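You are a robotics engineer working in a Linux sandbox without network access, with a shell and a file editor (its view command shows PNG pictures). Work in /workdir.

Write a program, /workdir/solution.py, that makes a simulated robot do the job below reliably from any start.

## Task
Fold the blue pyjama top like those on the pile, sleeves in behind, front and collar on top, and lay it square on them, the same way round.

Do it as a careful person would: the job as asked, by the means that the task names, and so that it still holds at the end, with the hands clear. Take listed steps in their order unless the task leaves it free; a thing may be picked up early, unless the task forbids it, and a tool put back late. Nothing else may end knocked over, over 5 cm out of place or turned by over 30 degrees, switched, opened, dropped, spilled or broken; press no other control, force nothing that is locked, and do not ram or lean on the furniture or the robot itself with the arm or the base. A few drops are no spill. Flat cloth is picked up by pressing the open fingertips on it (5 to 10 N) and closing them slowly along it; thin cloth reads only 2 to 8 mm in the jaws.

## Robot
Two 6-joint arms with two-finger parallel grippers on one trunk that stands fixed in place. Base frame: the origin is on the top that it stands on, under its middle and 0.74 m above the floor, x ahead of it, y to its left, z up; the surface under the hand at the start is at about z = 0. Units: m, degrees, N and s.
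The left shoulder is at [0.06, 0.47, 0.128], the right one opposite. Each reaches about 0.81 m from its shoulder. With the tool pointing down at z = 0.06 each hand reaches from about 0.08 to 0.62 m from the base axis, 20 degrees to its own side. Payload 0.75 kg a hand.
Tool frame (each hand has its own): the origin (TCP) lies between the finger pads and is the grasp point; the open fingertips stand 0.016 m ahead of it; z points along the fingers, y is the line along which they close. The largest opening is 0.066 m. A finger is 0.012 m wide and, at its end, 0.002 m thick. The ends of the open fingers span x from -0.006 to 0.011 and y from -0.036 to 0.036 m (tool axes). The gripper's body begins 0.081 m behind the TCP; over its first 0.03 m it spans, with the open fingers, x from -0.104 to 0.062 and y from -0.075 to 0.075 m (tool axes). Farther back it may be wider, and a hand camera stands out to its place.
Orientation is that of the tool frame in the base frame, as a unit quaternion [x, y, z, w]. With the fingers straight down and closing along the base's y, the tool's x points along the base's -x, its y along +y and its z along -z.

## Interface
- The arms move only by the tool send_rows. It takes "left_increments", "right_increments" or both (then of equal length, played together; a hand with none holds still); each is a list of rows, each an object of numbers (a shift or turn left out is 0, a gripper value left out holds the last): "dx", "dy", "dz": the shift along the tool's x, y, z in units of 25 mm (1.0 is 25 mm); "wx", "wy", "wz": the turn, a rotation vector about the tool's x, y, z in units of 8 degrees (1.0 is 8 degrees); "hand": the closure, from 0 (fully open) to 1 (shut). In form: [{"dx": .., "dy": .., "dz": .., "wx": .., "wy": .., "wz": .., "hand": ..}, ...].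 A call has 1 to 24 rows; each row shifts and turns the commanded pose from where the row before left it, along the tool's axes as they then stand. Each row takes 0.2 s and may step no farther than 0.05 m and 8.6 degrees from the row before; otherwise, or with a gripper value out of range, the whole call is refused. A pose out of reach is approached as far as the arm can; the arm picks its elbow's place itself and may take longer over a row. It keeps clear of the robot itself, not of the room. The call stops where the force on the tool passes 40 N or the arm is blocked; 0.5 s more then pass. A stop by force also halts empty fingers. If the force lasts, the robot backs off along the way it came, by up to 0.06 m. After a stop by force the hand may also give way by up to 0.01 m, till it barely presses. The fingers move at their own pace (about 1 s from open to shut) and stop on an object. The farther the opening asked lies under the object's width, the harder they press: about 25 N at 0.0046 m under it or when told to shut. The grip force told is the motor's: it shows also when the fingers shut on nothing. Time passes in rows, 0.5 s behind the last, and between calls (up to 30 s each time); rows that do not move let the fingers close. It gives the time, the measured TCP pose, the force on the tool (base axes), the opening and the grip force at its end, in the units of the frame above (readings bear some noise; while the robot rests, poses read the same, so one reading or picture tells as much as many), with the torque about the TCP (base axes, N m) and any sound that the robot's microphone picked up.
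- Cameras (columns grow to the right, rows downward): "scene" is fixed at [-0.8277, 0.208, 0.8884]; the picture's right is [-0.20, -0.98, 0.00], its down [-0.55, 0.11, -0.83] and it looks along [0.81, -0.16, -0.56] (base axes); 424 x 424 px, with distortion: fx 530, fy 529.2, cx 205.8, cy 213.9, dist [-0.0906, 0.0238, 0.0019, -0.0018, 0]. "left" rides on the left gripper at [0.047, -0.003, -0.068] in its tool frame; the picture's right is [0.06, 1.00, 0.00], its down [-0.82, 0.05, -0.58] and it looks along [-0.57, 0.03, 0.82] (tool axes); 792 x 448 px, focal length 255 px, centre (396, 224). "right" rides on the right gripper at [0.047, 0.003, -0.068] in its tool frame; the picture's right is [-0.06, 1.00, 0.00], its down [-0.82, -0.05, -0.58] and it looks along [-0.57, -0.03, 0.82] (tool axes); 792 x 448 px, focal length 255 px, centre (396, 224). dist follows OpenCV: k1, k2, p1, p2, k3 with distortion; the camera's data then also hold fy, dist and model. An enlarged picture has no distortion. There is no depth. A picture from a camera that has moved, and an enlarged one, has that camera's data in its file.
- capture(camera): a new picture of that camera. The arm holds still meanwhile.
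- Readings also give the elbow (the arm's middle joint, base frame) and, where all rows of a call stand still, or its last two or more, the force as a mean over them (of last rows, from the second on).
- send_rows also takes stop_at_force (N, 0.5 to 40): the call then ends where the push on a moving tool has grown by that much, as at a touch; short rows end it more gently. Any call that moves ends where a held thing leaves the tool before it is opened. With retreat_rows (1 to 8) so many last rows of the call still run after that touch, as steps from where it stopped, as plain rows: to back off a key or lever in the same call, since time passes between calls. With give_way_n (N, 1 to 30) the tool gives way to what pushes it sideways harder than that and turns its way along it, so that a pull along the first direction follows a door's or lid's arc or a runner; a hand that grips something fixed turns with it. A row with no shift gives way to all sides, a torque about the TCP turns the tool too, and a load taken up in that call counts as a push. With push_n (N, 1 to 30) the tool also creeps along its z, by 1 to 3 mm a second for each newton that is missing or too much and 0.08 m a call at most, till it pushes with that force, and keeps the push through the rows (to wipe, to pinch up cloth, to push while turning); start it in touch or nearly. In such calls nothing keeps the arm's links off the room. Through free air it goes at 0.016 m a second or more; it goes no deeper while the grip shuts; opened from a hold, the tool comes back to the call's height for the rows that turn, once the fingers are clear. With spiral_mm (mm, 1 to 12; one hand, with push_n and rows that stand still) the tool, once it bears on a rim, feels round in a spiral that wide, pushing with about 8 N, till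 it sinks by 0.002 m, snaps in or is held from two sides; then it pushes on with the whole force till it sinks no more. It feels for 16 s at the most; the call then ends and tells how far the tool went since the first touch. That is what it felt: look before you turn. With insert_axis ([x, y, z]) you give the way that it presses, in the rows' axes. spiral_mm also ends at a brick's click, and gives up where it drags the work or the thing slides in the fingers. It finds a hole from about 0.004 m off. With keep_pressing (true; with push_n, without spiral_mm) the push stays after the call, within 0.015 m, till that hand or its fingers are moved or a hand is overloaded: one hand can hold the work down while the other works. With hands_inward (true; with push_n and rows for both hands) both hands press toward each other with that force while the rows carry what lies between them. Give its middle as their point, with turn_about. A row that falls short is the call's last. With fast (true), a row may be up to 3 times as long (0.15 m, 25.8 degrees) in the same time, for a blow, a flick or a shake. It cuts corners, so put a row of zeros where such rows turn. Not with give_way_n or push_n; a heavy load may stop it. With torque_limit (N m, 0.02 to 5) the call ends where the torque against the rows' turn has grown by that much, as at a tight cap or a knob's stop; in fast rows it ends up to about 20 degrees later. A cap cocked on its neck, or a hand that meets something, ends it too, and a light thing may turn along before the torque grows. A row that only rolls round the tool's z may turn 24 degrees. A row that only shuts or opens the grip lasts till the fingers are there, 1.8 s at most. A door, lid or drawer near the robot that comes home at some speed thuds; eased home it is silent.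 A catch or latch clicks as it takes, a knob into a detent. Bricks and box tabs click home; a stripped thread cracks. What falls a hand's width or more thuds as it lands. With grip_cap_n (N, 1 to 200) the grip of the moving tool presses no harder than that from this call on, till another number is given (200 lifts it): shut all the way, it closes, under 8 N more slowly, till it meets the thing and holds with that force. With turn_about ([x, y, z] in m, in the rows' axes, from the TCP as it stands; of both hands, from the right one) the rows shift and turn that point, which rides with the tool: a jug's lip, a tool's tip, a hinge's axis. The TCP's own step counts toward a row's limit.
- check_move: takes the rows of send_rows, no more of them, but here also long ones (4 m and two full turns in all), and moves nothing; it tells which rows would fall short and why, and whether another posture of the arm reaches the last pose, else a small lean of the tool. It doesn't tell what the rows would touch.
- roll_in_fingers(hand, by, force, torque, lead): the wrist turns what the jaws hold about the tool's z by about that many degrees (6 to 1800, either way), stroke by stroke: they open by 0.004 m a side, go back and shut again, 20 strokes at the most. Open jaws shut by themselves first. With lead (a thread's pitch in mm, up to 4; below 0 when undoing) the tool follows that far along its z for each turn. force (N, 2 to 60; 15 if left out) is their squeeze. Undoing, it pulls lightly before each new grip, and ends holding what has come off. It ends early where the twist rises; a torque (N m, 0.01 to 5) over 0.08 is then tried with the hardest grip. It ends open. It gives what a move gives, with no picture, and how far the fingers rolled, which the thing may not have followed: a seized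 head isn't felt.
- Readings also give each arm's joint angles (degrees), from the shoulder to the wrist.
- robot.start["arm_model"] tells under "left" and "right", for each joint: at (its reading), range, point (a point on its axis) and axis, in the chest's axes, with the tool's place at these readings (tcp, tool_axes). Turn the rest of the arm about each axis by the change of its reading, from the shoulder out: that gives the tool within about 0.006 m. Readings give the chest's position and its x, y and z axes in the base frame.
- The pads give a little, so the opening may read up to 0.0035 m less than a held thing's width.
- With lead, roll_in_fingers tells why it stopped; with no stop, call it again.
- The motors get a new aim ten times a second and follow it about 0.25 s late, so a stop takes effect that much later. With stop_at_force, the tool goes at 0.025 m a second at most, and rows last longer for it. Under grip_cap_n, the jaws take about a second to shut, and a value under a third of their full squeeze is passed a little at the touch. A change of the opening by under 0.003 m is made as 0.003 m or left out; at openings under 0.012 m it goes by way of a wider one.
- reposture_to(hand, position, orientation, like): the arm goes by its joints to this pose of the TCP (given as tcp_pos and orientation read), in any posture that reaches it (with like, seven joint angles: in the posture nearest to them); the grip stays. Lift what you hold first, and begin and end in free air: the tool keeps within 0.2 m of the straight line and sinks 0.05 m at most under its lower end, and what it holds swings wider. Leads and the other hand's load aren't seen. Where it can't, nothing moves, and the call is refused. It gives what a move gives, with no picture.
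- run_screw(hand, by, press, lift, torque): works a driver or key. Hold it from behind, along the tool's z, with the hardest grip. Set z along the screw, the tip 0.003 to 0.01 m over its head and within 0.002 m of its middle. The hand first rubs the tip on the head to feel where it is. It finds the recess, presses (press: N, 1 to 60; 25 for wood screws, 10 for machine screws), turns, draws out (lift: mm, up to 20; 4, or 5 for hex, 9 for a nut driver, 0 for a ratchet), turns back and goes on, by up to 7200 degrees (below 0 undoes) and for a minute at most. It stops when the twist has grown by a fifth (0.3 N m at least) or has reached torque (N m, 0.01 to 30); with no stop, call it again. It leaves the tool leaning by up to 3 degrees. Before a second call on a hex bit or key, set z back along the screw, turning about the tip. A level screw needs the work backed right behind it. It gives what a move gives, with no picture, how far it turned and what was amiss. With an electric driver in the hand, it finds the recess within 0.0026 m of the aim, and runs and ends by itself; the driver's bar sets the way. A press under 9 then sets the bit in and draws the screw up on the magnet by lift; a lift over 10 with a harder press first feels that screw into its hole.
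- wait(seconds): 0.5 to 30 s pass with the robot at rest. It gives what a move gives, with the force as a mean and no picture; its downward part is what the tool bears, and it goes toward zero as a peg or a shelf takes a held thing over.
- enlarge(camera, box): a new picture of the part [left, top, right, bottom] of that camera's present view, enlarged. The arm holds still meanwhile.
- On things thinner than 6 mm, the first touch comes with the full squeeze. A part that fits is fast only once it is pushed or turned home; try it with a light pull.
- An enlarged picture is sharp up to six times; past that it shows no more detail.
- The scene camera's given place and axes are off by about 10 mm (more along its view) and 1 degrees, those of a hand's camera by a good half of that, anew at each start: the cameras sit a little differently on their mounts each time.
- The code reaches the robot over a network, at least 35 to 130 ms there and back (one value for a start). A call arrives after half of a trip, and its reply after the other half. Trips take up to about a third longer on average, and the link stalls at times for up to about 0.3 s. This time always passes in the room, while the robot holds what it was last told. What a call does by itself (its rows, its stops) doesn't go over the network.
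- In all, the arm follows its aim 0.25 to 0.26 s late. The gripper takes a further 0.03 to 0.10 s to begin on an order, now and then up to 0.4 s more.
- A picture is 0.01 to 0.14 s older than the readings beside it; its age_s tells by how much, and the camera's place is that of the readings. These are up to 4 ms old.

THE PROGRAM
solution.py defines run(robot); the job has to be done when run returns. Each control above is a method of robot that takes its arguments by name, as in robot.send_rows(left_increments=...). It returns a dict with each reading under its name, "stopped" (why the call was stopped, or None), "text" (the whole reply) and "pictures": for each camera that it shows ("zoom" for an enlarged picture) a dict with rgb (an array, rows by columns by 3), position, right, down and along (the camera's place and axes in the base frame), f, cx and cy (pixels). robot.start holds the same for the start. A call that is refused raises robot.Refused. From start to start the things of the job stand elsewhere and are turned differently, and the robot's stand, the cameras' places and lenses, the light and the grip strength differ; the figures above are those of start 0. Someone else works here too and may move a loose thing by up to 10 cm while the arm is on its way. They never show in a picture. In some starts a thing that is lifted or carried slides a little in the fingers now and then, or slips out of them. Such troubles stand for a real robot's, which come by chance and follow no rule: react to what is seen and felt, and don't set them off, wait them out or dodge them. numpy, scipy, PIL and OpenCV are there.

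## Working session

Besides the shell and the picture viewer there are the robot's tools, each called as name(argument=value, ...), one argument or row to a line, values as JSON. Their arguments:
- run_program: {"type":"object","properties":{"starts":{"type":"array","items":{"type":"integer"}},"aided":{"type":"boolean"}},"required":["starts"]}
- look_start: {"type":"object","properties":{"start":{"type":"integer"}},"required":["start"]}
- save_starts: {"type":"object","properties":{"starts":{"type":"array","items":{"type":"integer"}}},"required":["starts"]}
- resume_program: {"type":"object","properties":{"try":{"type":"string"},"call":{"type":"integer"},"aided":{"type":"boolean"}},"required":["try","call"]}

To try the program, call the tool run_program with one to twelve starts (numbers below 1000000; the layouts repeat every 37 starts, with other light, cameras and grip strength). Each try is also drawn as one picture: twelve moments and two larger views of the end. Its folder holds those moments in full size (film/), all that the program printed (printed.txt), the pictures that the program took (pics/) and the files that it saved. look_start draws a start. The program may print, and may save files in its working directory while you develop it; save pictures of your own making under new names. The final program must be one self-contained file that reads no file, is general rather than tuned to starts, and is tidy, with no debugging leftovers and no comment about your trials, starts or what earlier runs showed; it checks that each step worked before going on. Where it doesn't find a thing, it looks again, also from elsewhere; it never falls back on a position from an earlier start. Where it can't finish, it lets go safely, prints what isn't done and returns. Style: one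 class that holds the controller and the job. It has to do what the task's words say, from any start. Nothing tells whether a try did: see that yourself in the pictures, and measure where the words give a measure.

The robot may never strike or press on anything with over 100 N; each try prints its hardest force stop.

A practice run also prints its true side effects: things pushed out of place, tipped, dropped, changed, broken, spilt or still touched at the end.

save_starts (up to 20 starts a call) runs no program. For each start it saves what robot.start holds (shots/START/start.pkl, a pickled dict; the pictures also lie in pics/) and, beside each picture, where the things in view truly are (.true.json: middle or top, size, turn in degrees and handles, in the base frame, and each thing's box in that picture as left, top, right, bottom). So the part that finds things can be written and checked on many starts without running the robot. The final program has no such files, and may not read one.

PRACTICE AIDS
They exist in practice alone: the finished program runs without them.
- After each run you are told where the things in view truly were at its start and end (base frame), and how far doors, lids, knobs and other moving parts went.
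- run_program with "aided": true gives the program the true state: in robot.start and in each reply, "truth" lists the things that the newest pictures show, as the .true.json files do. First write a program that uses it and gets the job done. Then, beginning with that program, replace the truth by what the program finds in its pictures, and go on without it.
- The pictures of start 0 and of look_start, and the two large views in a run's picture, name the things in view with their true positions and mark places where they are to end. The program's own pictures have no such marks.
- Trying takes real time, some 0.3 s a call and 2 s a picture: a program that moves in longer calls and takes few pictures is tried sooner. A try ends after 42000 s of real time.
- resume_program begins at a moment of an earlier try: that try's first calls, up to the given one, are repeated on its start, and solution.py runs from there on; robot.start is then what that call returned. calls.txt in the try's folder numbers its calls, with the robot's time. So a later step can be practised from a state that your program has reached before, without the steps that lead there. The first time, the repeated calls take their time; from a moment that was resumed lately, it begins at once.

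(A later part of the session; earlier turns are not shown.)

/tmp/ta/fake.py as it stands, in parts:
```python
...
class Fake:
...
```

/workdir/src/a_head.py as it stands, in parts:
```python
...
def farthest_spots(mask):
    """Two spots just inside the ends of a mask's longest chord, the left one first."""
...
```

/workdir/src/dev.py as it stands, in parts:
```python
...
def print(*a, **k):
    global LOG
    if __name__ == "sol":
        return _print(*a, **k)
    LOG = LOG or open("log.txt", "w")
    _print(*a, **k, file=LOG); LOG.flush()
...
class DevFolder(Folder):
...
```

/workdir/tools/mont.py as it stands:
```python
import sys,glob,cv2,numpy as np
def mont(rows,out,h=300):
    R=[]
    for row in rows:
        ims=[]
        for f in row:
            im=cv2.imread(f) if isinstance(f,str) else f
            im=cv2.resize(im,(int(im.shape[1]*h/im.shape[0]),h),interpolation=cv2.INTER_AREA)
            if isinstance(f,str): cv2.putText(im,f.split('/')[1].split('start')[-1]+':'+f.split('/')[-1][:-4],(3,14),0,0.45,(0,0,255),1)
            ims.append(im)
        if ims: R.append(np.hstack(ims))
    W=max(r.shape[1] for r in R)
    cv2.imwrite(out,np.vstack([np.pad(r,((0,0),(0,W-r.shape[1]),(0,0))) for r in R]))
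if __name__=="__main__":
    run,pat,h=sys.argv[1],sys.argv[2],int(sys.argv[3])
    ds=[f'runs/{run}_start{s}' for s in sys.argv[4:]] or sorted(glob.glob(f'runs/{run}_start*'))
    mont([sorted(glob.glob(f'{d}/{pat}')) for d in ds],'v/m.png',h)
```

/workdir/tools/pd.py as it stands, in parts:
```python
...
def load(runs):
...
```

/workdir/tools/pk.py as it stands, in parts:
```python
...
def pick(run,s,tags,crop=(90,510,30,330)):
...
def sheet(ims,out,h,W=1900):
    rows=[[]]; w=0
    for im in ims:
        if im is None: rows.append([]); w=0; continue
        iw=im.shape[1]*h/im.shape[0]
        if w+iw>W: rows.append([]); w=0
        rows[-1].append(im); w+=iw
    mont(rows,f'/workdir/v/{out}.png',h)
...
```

```bash
cd /workdir; cat > tools/lg.sh <<'E'
#!/bin/bash
# lg.sh RUN starts... : one short line per start
r=$1; shift
for s in "$@"; do echo -n "== $s: "; grep -E "^TOP|press #|^HEM|^NECK|^FOLD|^NEAT|^BACK|Error|^TUCK|   sides|^SLID|stretch False|\[lost" /workdir/runs/${r}_start$s/log.txt | sed -E "s/'axes': \[\[[^]]*\], \[[^]]*\]\], //; s/\| l .*//; s/ pile \[.*//; s/^SLID (True|False).*/SLID \1/; s/'(origin|length|star|left|right)': //g; s/ +/ /g; s/^(HEM|NECK) \[.* ([0-9.]+) [0-9.]+ ?\]/\1 \2/; s/ press //" | cut -c1-140 | tr '\n' ';' | cut -c1-${W:-1100}; echo; done
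E
chmod +x tools/lg.sh; tools/lg.sh 051 705 704 707 712 708 736 718 713 721 706 709 719
```

```text
== 705: SLID True;#198 66 {6.2, 8.0};TOP {[0.33, -0.186], 0.21, 0.059};HEM 0.03;#220 31 {5.4, 6.0};TOP {[0.302, -0.191], 0.208, 0.061};NECK 0.035;#235 43 {6.4, 6.8};TOP {[0.26, -0.198], 0.168, 0.062};#258 66 {6.4, 5.2};TOP None;#288 66 {4.8, 6.2};TOP None; raise RuntimeError("the hands cannot reach there together");RuntimeError: the hands cannot reach there together;SLID True;BACK True;

== 704: SLID True;#177 66 {4.8, 5.5};TOP {[0.402, -0.169], 0.23, 0.063};NECK 0.055;#199 31 {16.4, 14.5};TOP {[0.366, -0.168], 0.2, 0.093};#219 45 {6.1, 4.4};FOLD True; sides [(42, 103, 97), (66, 104, 98), (-30, 109, 105), (-10, 95, 90)];NEAT True;SLID True;BACK True;

== 707: SLID True;#164 66 {16.5, 16.0};TOP {[0.37, -0.166], 0.232, 0.059};NECK 0.061;#187 43 {2.7, 4.0};TOP {[0.298, -0.165], 0.16, 0.061};HEM 0.048;#202 31 {1.8, 0.0};#206 31 {1.8};TOP None;#229 66 {16.5, 16.0};TOP None;#260 66 {48.5, 49.3};TOP {[0.268, -0.104], 0.192, 0.1};#288 45 {4.5, 4.5};FOLD True; sides [(-10, 115, 93), (-52, 121, 93), (38, 115, 101), (56, 93, 84)];TUCK [ 1. -0.052 0.121 0.093 0.058]; sides [(-10, 115, 93), (-46, 115, 98), (36, 115, 101), (50, 93, 84)];TUCK [ 0. -0.01 0.115 0.093 0.058]; sides [(-10, 115, 93), (-48, 115, 97), (36, 115, 101), (52, 93, 84)];TUCK [ 1. -0.06 0.115 0.097 0.062]; sides [(-10, 115, 93), (-46, 115, 96), (38, 115, 101), (62, 95, 84)];NEAT False;SLID True;BACK True;

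== 712: SLID True;#184 66 {4.6, 3.9};TOP {[0.408, -0.172], 0.232, 0.063};NECK 0.057;#206 31 {5.1, 6.0};TOP {[0.37, -0.172], 0.2, 0.088};#225 45 {8.5, 7.6};FOLD True; sides [(44, 103, 98), (44, 106, 97), (-58, 106, 101), (-60, 115, 95)];TUCK [ 3. -0.06 0.115 0.095 0.058]; sides [(44, 103, 97), (44, 106, 96), (-56, 106, 101), (-16, 109, 94)];TUCK [ 3. -0.028 0.109 0.094 0.062]; sides [(48, 103, 97), (44, 106, 97), (-42, 106, 102), (-18, 106, 94)];NEAT True;SLID True;BACK True;

== 708: SLID True;#184 66 {4.4, 3.3};TOP {[0.382, -0.171], 0.232, 0.062};NECK 0.058;#206 31 {3.3, 7.0};TOP {[0.346, -0.172], 0.2, 0.088};#225 45 {5.2, 7.8};FOLD True; sides [(32, 98, 92), (40, 104, 95), (-48, 112, 106), (-30, 123, 111)];NEAT True;SLID True;BACK True;

== 736: SLID True;#200 66 {16.2, 17.0};TOP {[0.354, -0.163], 0.232, 0.062};NECK 0.058;#223 43 {4.3, 3.5};TOP {[0.288, -0.16], 0.154, 0.062};HEM 0.044;#238 31 {15.4, 13.5};#243 31 {0.3};#247 33 {0.8};TOP {[0.292, -0.16], 0.156, 0.063};HEM 0.046;#261 31 {0.0, 1.6};#265 31 {1.4};TOP {[0.27, -0.162], 0.162, 0.064};HEM 0.018;#280 31 {0.3, 3.8};#284 31 {3.0};TOP {[0.258, -0.171], 0.162, 0.064};#307 66 {3.8, 6.2};TOP None;#337 66 {5.1, 5.1};TOP None;#367 66 {6.2, 5.7};TOP None;#397 66 {4.9, 5.4};TOP None;#427 66 {5.1, 6.5};TOP None;#457 66 {5.7, 4.1};TOP {[0.256, -0.118], 0.164, 0.067}; raise RuntimeError("the blue top does not come to lie flat");RuntimeError: the blue top does not come to lie flat;SLID True;BACK True;

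== 718: SLID True;#165 66 {16.8, 16.2};TOP {[0.412, -0.165], 0.234, 0.062};NECK 0.06;#188 31 {5.6, 4.3};TOP {[0.37, -0.167], 0.198, 0.088};#212 45 {7.3, 4.3};FOLD True; sides [(10, 110, 105), (-54, 105, 100), (-16, 111, 108), (-46, 118, 104)];TUCK [ 3. -0.046 0.118 0.104 0.058]; sides [(8, 110, 105), (-58, 105, 99), (-20, 111, 108), (4, 114, 103)];NEAT True;SLID True;BACK True;

== 713: SLID True;#165 66 {5.1, 5.5};TOP {[0.262, 0.169], 0.236, 0.06};NECK 0.064;#187 43 {4.6, 4.6};TOP {[0.308, 0.178], 0.196, 0.09};#207 45 {4.4, 5.5};FOLD True; sides [(68, 100, 90), (56, 107, 95), (-72, 113, 91), (-44, 115, 97)];TUCK [ 3. -0.044 0.115 0.097 0.058]; sides [(62, 100, 91), (54, 107, 95), (-70, 112, 89), (-36, 113, 98)];TUCK [ 2. -0.07 0.112 0.089 0.058]; sides [(72, 101, 92), (54, 110, 95), (-70, 98, 89), (-36, 113, 98)];TUCK [ 3. -0.048 0.113 0.098 0.062]; sides [(70, 101, 91), (54, 110, 96), (-68, 99, 89), (-38, 113, 98)];TUCK [ 3. -0.026 0.113 0.098 0.059]; sides [(70, 101, 92), (54, 110, 95), (-72, 98, 89), (-38, 114, 98)];NEAT False;SLID True;BACK True;

== 721: SLID True;#186 66 {3.6, 6.2};TOP {[0.25, 0.18], 0.232, 0.061};NECK 0.059;#208 31 {4.8, 4.8};TOP {[0.29, 0.178], 0.196, 0.093};#228 45 {4.6, 6.5};FOLD True; sides [(62, 108, 95), (32, 113, 97), (-78, 106, 91), (-4, 107, 98)];NEAT True;SLID True;BACK True;

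== 706: SLID True;#179 66 {3.0, 4.5};TOP {[0.254, 0.171], 0.234, 0.06};NECK 0.062;#201 43 {4.5, 3.5};TOP {[0.32, 0.169], 0.168, 0.075};HEM 0.057;#216 31 {4.5, 1.9};TOP {[0.365, 0.146], 0.174, 0.075};#239 66 {14.2, 16.3};TOP None;#270 66 {2.9, 5.1};TOP {[0.38, 0.089], 0.15, 0.058};#300 66 {5.8, 0.0};#304 66 {7.0};TOP None;#334 66 {7.4, 8.3};TOP None;#364 66 {3.5, 0.0};#368 66 {0.0};TOP None;#390 66 {6.2, 5.8};TOP None; raise RuntimeError("the blue top does not come to lie flat");RuntimeError: the blue top does not come to lie flat;SLID True;BACK True;

== 709: SLID True;#170 66 {15.4, 15.4};TOP None;#201 66 {32.3, 33.0};TOP None;#232 66 {3.2, 2.9};TOP None;#262 66 {16.0, 16.6};TOP {[0.292, 0.062], 0.222, 0.059};HEM 0.03;#285 31 {2.6, 1.3};TOP {[0.308, 0.064], 0.224, 0.064};NECK 0.048;#300 31 {4.5, 5.1};TOP {[0.34, 0.065], 0.198, 0.08};#320 45 {5.4, 5.1}; raise RuntimeError("a hand's way leaves its reach");RuntimeError: a hand's way leaves its reach;SLID True;BACK True;

== 719: SLID True;#165 66 {16.1, 16.8};TOP {[0.272, 0.16], 0.232, 0.061};NECK 0.059;#188 31 {5.3, 2.4};TOP {[0.308, 0.163], 0.198, 0.091};#208 45 {4.1, 6.9};FOLD True; sides [(76, 114, 98), (46, 115, 93), (-76, 107, 84), (-12, 105, 91)];TUCK [1. 0.046 0.115 0.093 0.058]; sides [(76, 112, 98), (44, 107, 92), (-66, 107, 86), (-10, 105, 91)];TUCK [ 3. -0.01 0.105 0.091 0.058]; sides [(76, 112, 99), (44, 107, 93), (-66, 107, 86), (-48, 93, 89)];NEAT True;SLID True;BACK True;
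```

```bash
cd /workdir; python3 - <<'E'
import sys; sys.path.insert(0,'/workdir/tools')
from pk import *
ims=[]
for s in (705,707,736,706,709):
    ims+=pick('051',s,['heap*','L*','A*','H*'])[:14]+[None]
sheet(ims[:-1],'a',205,2020)
E
python3 tools/pk.py 051 'out,end' 330 b 704 712 708 718 713 721 719 707
```

```text
(no output)
```

View /workdir/v/a.png

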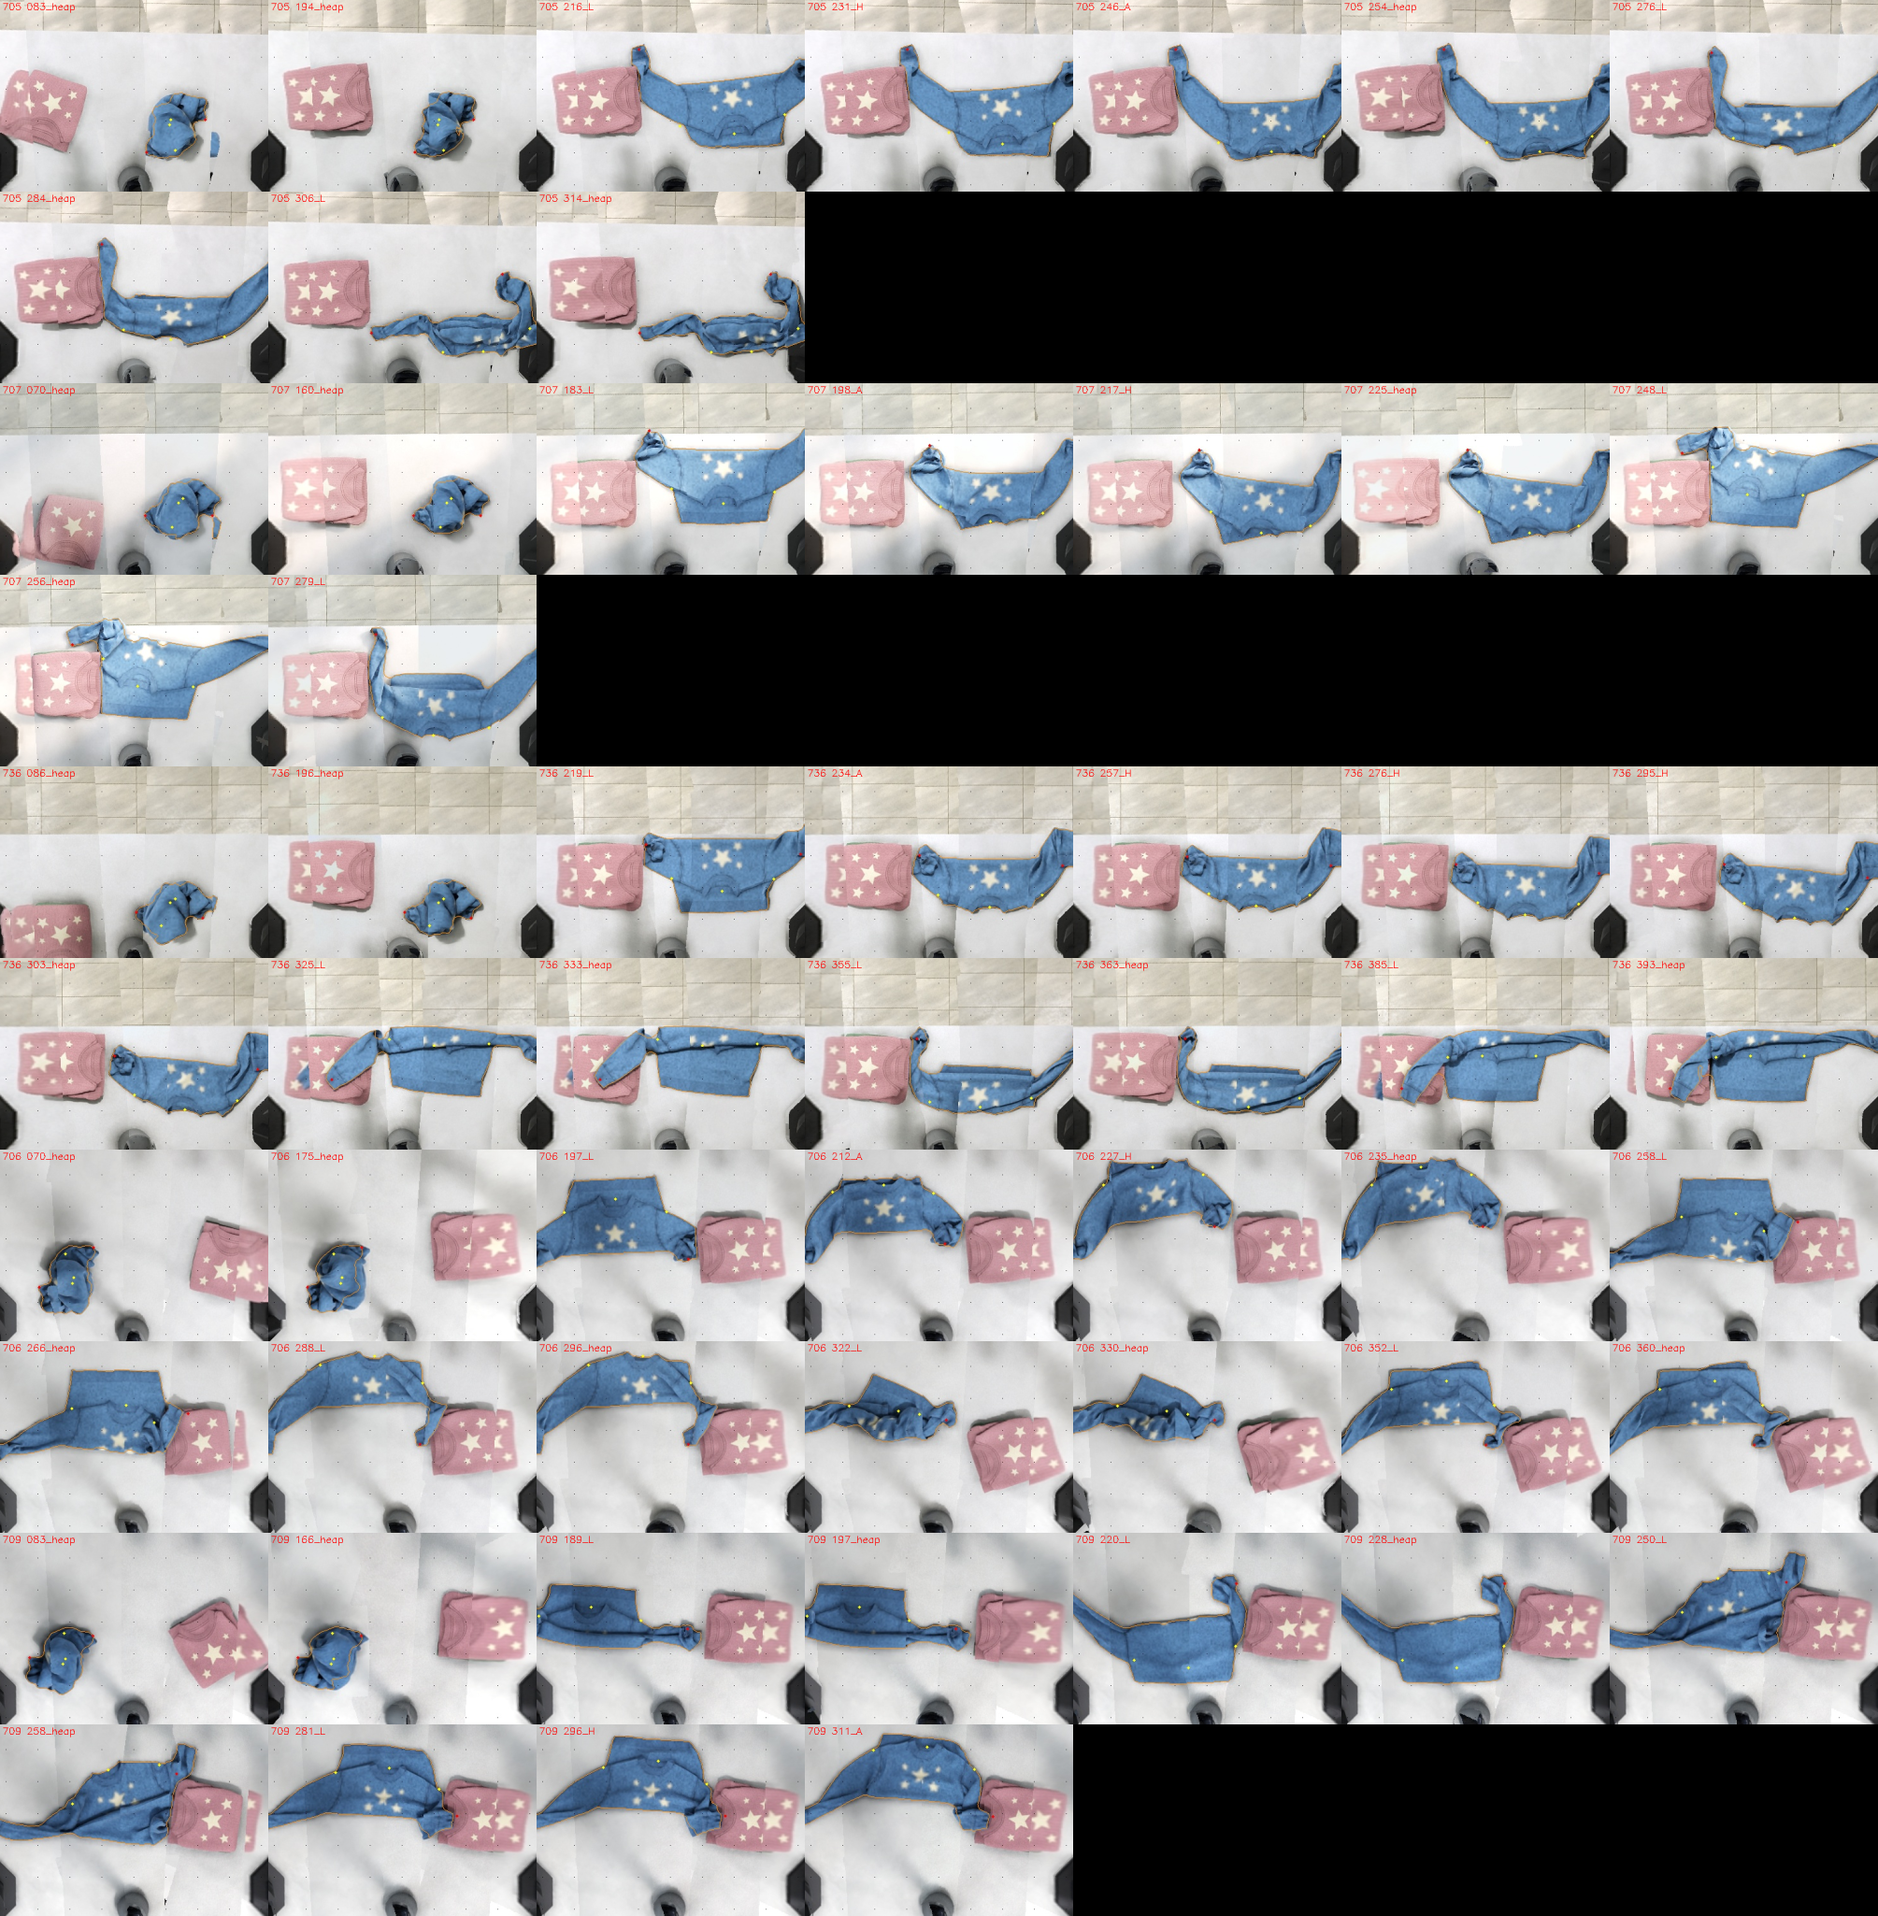

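View /workdir/v/b.png

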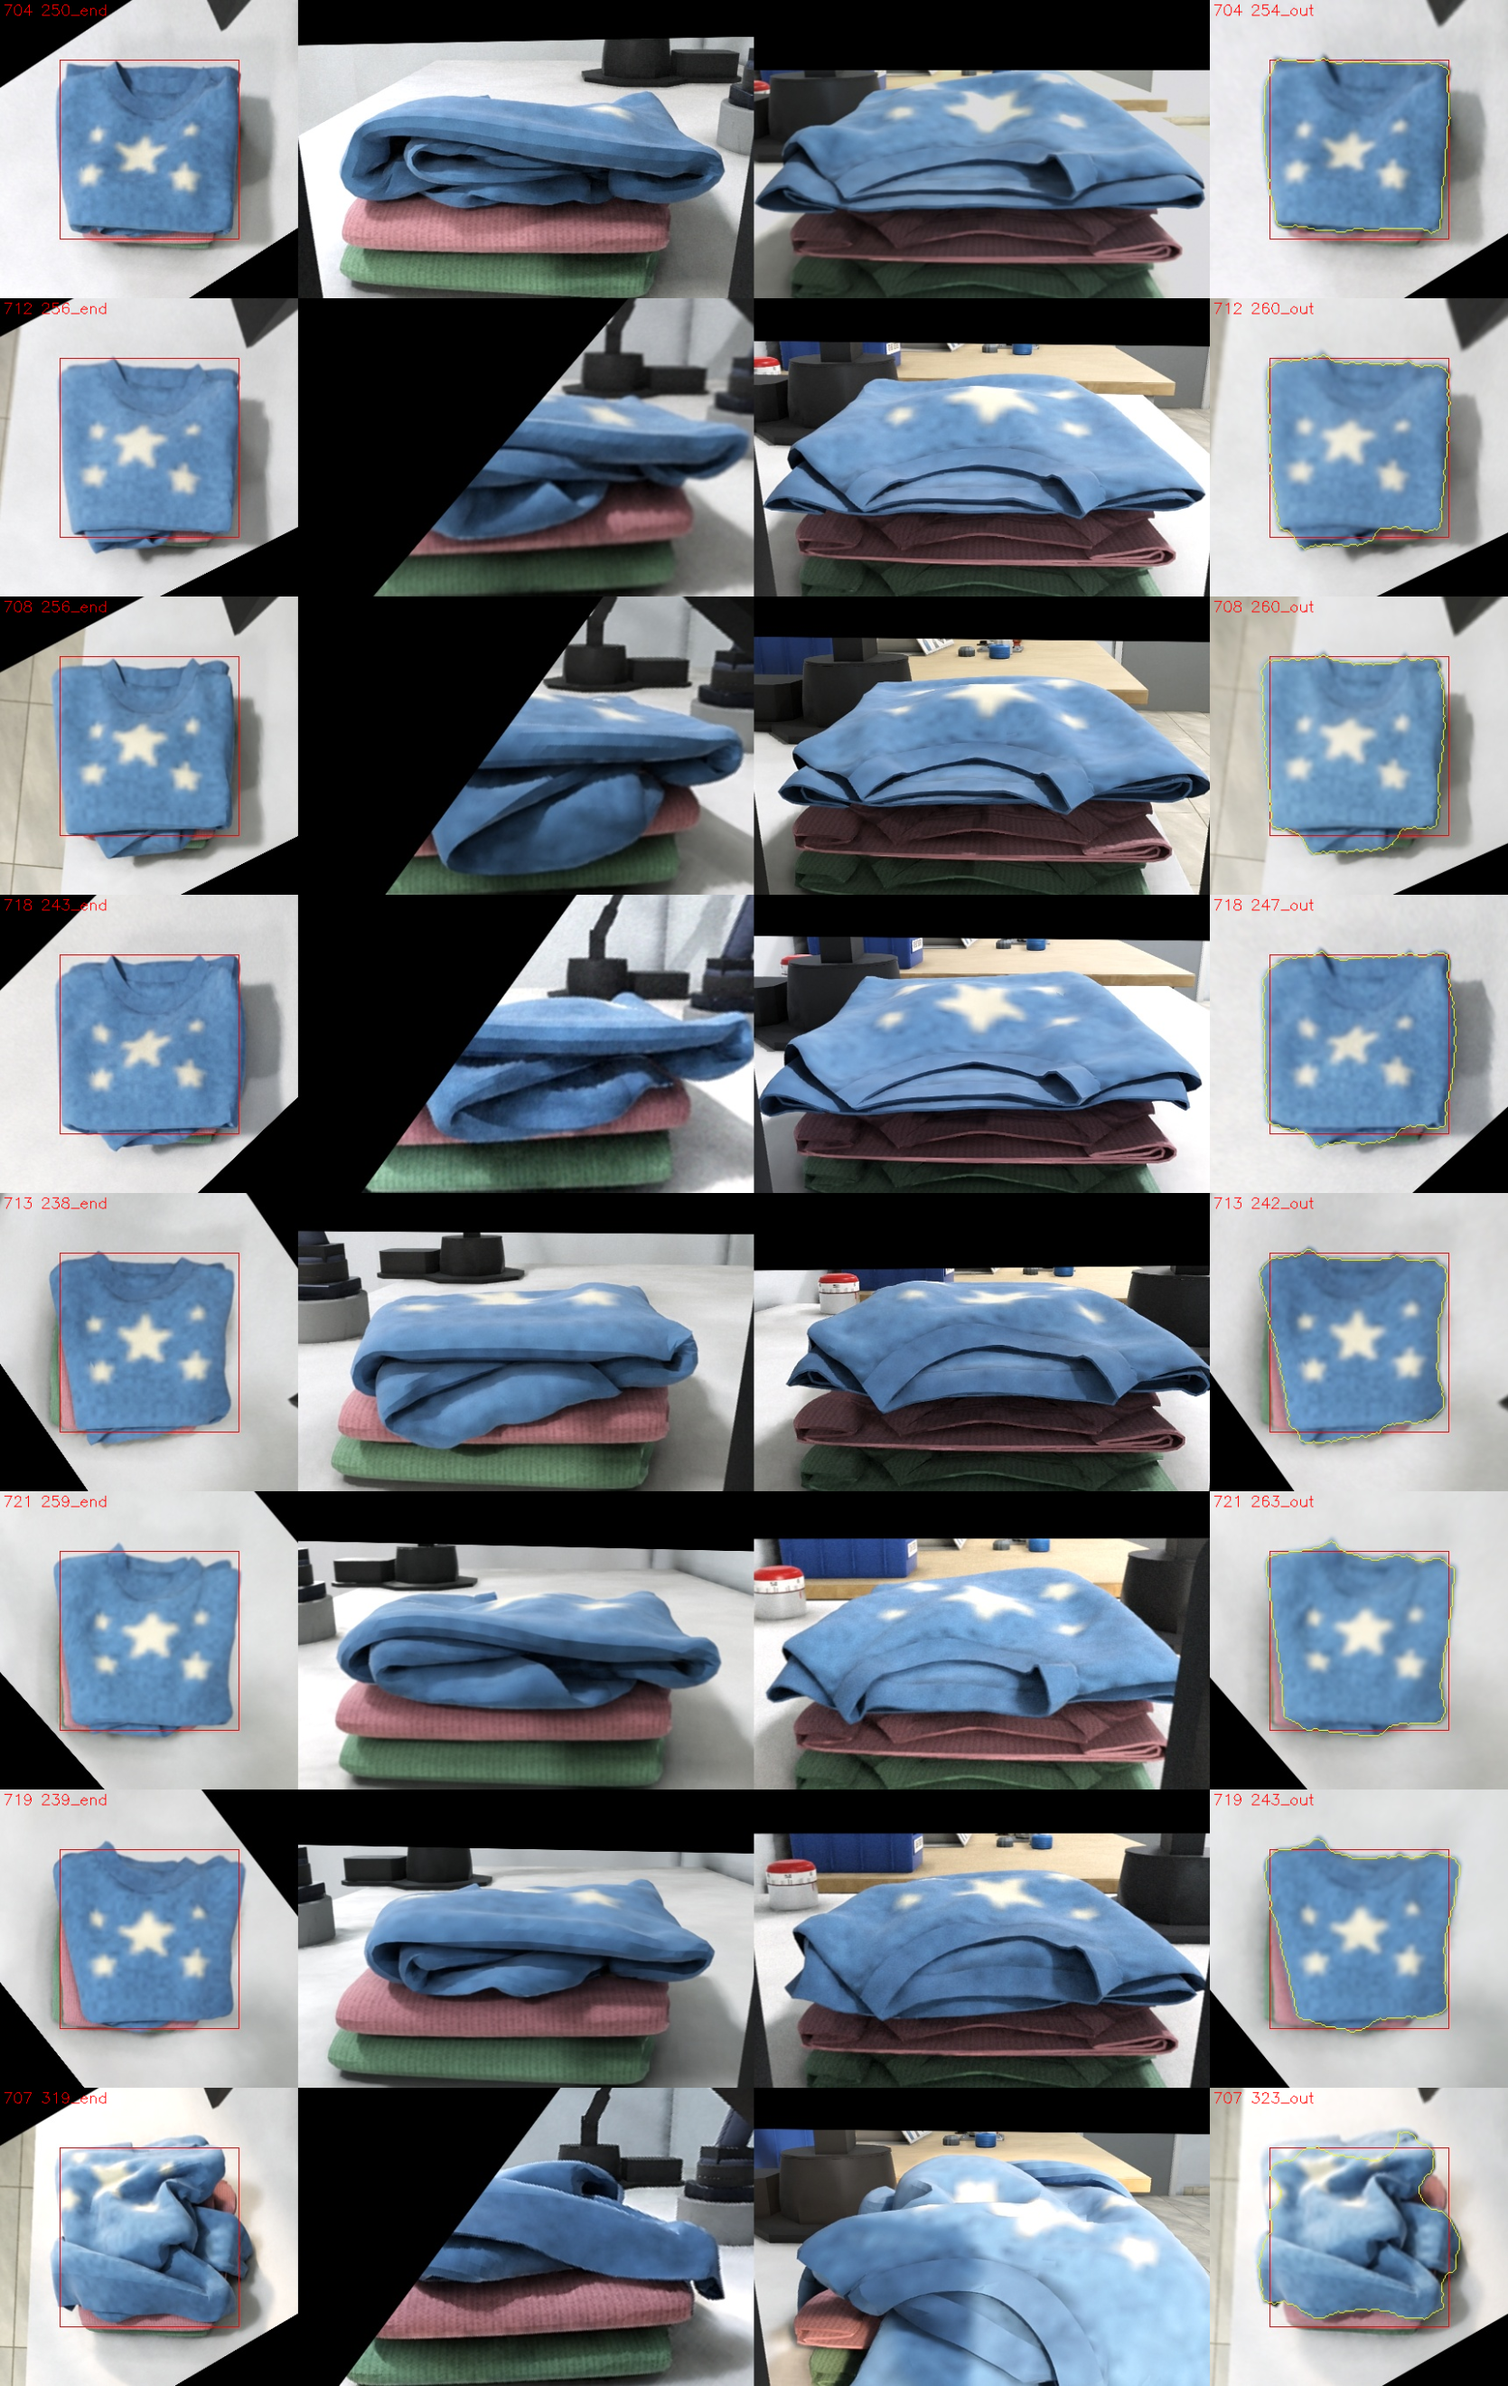

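```bash
cd /workdir; python3 - <<'E'
import glob,re,numpy as np
for d in sorted(glob.glob('runs/051_*'))+sorted(glob.glob('runs/047_start662'))+sorted(glob.glob('runs/045_start6[67][70]')):
    L=open(d+'/log.txt').read().split('\n')
    for i,l in enumerate(L):
        if l.startswith('[stretch'):
            es=re.findall(r'([lr]) \[([^\]]*)\] e\[([^\]]*)\] F\[([^\]]*)\]',l)
            t=L[i+1]
            try:
                P=np.array(eval(re.search(r'truth (\[\[.*?\]\])',t).group(1))); neck=eval(re.search(r'\]\] (\[.*?\])',t).group(1))
            except Exception: P=None
            top=next((x for x in L[i:] if x.startswith('TOP')),'')
            top=re.sub(r"'axes': \[\[[^]]*\], \[[^]]*\]\], |'\w+': ",'',top)
            ey=[float(e[2].split()[1]) for e in es]; fy=[float(e[3].split(',')[1]) for e in es]
            print(d[5:].replace('_start',' '),l[9:13],'ey',ey,'Fy',fy,'|',top)
E
tail -5 runs/051_start704/calls.txt | cut -c1-300
```

```text
051 704 True ey [-3.0, -0.0] Fy [-5.6, 1.5] | TOP {[0.402, -0.169], 0.23, 0.063}
051 705 True ey [5.0, -3.0] Fy [-2.6, -0.6] | TOP {[0.33, -0.186], 0.21, 0.059}
051 705 True ey [1.0, -4.0] Fy [-3.7, 1.0] | TOP None
051 705 True ey [0.0, 1.0] Fy [-7.1, 4.4] | TOP None
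051 706 True ey [1.0, 1.0] Fy [-1.2, 5.6] | TOP {[0.254, 0.171], 0.234, 0.06}
051 706 True ey [-3.0, 0.0] Fy [-2.9, 6.1] | TOP None
051 706 True ey [-2.0, -1.0] Fy [-1.3, 3.2] | TOP {[0.38, 0.089], 0.15, 0.058}
051 706 True ey [-6.0, 8.0] Fy [-7.3, 10.5] | TOP None
051 706 True ey [2.0, -2.0] Fy [-1.3, 4.5] | TOP None
051 706 True ey [3.0, -1.0] Fy [0.0, 5.8] | TOP None
051 707 True ey [2.0, 0.0] Fy [-5.1, 1.6] | TOP {[0.37, -0.166], 0.232, 0.059}
051 707 True ey [2.0, 2.0] Fy [-4.7, 2.0] | TOP None
051 707 True ey [0.0, 1.0] Fy [-3.9, 2.4] | TOP {[0.268, -0.104], 0.192, 0.1}
051 708 True ey [3.0, -2.0] Fy [-4.8, 1.4] | TOP {[0.382, -0.171], 0.232, 0.062}
051 709 True ey [-5.0, 2.0] Fy [-8.0, 12.9] | TOP None
051 709 True ey [-2.0, -0.0] Fy [-1.1, 4.8] | TOP None
051 709 True ey [-4.0, 3.0] Fy [-4.8, 7.3] | TOP None
051 709 True ey [-2.0, 1.0] Fy [-1.0, 4.8] | TOP {[0.292, 0.062], 0.222, 0.059}
051 712 True ey [2.0, -1.0] Fy [-5.4, 2.2] | TOP {[0.408, -0.172], 0.232, 0.063}
051 713 True ey [0.0, 3.0] Fy [-1.8, 5.5] | TOP {[0.262, 0.169], 0.236, 0.06}
051 718 True ey [0.0, -1.0] Fy [-4.5, 2.0] | TOP {[0.412, -0.165], 0.234, 0.062}
051 719 True ey [-1.0, -1.0] Fy [-1.3, 5.7] | TOP {[0.272, 0.16], 0.232, 0.061}
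051 721 True ey [-1.0, -1.0] Fy [-1.4, 5.1] | TOP {[0.25, 0.18], 0.232, 0.061}
051 736 True ey [2.0, 0.0] Fy [-6.2, 1.6] | TOP {[0.354, -0.163], 0.232, 0.062}
051 736 True ey [-9.0, 7.0] Fy [-14.7, 9.3] | TOP None
051 736 True ey [-0.0, -3.0] Fy [-4.6, 1.0] | TOP None
051 736 True ey [-4.0, 4.0] Fy [-9.9, 6.7] | TOP None
051 736 True ey [0.0, -3.0] Fy [-5.1, 0.7] | TOP None
051 736 True ey [-13.0, 7.0] Fy [-17.4, 12.4] | TOP None
051 736 True ey [-1.0, -3.0] Fy [-5.0, 0.3] | TOP {[0.256, -0.118], 0.164, 0.067}
047 662 True ey [1.0, 3.0] Fy [-4.7, 1.4] | TOP {[0.348, -0.16], 0.218, 0.069}
047 662 True ey [2.0, -1.0] Fy [-5.4, 3.3] | TOP None
047 662 True ey [3.0, -0.0] Fy [-3.6, 1.3] | TOP None
047 662 True ey [-1.0, 1.0] Fy [-6.9, 3.3] | TOP None
047 662 True ey [2.0, -3.0] Fy [-5.3, 1.8] | TOP None
047 662 True ey [-4.0, 9.0] Fy [-11.8, 8.2] | TOP None
045 667 True ey [1.0, -2.0] Fy [-5.7, 1.3] | TOP {[0.39, -0.168], 0.232, 0.061}
045 667 True ey [1.0, -2.0] Fy [-4.0, 1.2] | TOP {[0.379, -0.057], 0.23, 0.054}
045 667 True ey [-4.0, 4.0] Fy [-9.4, 6.2] | TOP None
045 667 True ey [2.0, -1.0] Fy [-5.5, 0.7] | TOP {[0.394, -0.05], 0.236, 0.062}
045 670 True ey [3.0, 2.0] Fy [-5.5, 1.7] | TOP {[0.382, -0.176], 0.228, 0.063}
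045 670 True ey [3.0, -0.0] Fy [-4.6, 1.5] | TOP None
045 670 True ey [1.0, 4.0] Fy [-9.7, 5.7] | TOP None
045 670 True ey [-1.0, 2.0] Fy [-4.5, 1.6] | TOP None
283 353.9 s send_rows
284 354.9 s wait
285 355.0 s capture
286 355.1 s enlarge
287 356.7 s send_rows
```

```bash
cd /workdir; sed -n 1,131p src/c1_push.py | grep -n "def locate_pile" -A32; cat > /tmp/t.py <<'E'
import sys,glob,pickle,os; sys.path.insert(0,'/workdir/tools')
from fake import *; from sol import *
os.chdir('/tmp/w')
k=pickle.load(open(sorted(glob.glob('/workdir/runs/051_start705/k314*'))[0],'rb'))
f=sol.DevFolder(Fake(2)); f.cloth,f.pile,f.edge=k['cloth'],k['pile'],k['edge']
print(farthest_spots(f.cloth))
E
python3 /tmp/t.py; grep -B12 -A14 Traceback runs/051_start709/log.txt | cut -c1-220 | grep -vE "^\s+\^|File" | tail -22
```

```text
15:    def locate_pile(self, hand):
16-        """See where the pile now stands by its outline, from more than one side if need be."""
17-        for viewer, radius in ((hand, 0.14), (hand, 0.18), (OTHER[hand], 0.16)):
18-            self.settle_at(self.viewpoint(viewer, radius))
19-            rgb, shown = self.from_above(self.look(viewer), 0.045 if self.cloth.any() else 0.07)
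20-            inside = pink_mask(np.moveaxis(rgb, -1, 0)) | green_mask(rgb) | (blue_mask(rgb) & ~self.cloth.any())
21-            found = fit_square(solid(inside & shown), shown & ~grown(self.cloth, 5), self.pile)
22-            if found is not None:
23-                self.pile = found
24-                return
25-        raise RuntimeError("the pile is not in sight")
26-
27-    def push_styles(self, tips):
28-        """For fingertip poses (x, y, heading), a bit for each of the PUSH_STYLES in which a hand can stand there."""
29-        corner, size, shape = np.array([-0.12, -0.7, 0.0]), np.array([0.02, 0.02, 15.0]), (33, 71, 24)
30-        if self.push_table is None:
31-            grid = np.moveaxis(np.indices(shape), 0, -1) * size + corner
32-            self.push_table = np.zeros(shape, np.uint8)
33-            for bit, (hand, style) in enumerate(PUSH_STYLES):
34-                fit = [reaches(hand, *pushing_pose(drawn_back(grid, back), style, z), 0.018)
35-                       for back, z in ((0.0, PUSH_LEVEL), PUSH_ABOVE)]
36-                self.push_table[fit[0] & fit[1]] |= 1 << bit
37-            self.push_table[[0, -1]] = self.push_table[:, [0, -1]] = 0
38-        x, y, turn = np.moveaxis(np.rint((tips - corner) / size).astype(int), -1, 0)
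39-        return self.push_table[x.clip(0, shape[0] - 1), y.clip(0, shape[1] - 1), turn % shape[2]]
40-
41-    def pile_room(self):
42-        """A function that tells how much room piles have from everything else and from the table's edge."""
43-        taken = self.cloth | (np.linalg.norm(MAP, axis=2) < POST_FOOT[0]) | (np.abs(MAP[..., 0] - 0.24) > 0.31)
44-        for hand in SIDES:
45-            taken |= np.linalg.norm(MAP - SHOULDER[hand][:2], axis=2) < ARM_BASE[0] - 0.01
46-        distance = CELL * (ndimage.distance_transform_edt(~taken) - ndimage.distance_transform_edt(taken))
47-        rim = np.array([(a, b) for a in np.linspace(-1, 1, 5) for b in np.linspace(-1, 1, 5) if 1 in (abs(a), abs(b))])
[array([0.136, 0.085]), array([ 0.154, -0.443])]
      carry l [ 0.374 -0.123  0.46 ] lean  34/-23 cant  90 q [ 71.  30.  40. -60.  36. -35.] r [ 0.358 -0.268  0.46 ] lean  45/ 45 cant -10 q [ 13.  -8.  63.  39.  96. -60.]
      carry l [ 0.313 -0.132  0.367] lean  28/-23 cant  68 q [ 79.  31.  43. -51.  55. -32.] r [ 0.292 -0.275  0.372] lean  45/ 45 cant  -5 q [ 14. -26.  97.  40.  86. -66.]
      carry l [ 0.255 -0.14   0.315] lean  23/-23 cant  63 q [ 86.  34.  45. -56.  64. -23.] r [ 0.229 -0.28   0.325] lean  45/ 45 cant   0 q [ 16. -37. 114.  41.  84. -65.]
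      carry l [ 0.166 -0.149  0.252] lean  25/-23 cant  40 q [ 90.  36.  43. -35.  71. -13.] r [ 0.131 -0.286  0.262] lean  45/ 45 cant   0 q [ 35. -59. 134.  34.  74. -49.]
      carry l [ 0.198 -0.154  0.24 ] lean  25/-23 cant  40 q [ 87.  37.  43. -33.  68. -15.] r [ 0.166 -0.292  0.25 ] lean  45/ 45 cant   0 q [ 19. -53. 135.  41.  78. -66.]
      carry l [ 0.27  -0.166  0.215] lean  25/-23 cant  45 q [ 81.  41.  42. -36.  60. -18.] r [ 0.248 -0.306  0.222] lean  45/ 45 cant   0 q [  6. -35. 133.  45.  76. -87.]
      carry l [ 0.332 -0.176  0.159] lean  25/-23 cant  45 q [ 75.  48.  40. -34.  52. -21.] r [ 0.319 -0.315  0.162] lean  45/ 45 cant   0 q [   2.  -17.  131.   49.   67. -102.]
      carry l [ 0.362 -0.181  0.11 ] lean  35/-23 cant  30 q [ 66.  51.  41.  -6.  43. -37.] r [ 0.35  -0.319  0.11 ] lean  45/ 45 cant   0 q [   1.   -6.  131.   53.   61. -113.]
      carry l [ 0.369 -0.181  0.092] lean  35/-23 cant  30 q [ 66.  53.  41.  -5.  41. -38.] r [ 0.357 -0.32   0.092] lean  45/ 45 cant   0 q [   1.   -2.  131.   55.   59. -116.]
      press #320 45 {'left': 5.4, 'right': 5.1}
[pinch True] #320 t=378.2 wall=2028 | l [ 0.482 -0.05   0.02 ] e[ 2. -3.  1.] F[1.2, -3.7, 10.8] g5.4 | r [ 0.344 -0.036  0.022] e[1. 1. 5.] F[-2.4, -2.8, 10.4] g5.1
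   !! #322 separation nan clearance nan
Traceback (most recent call last):
```

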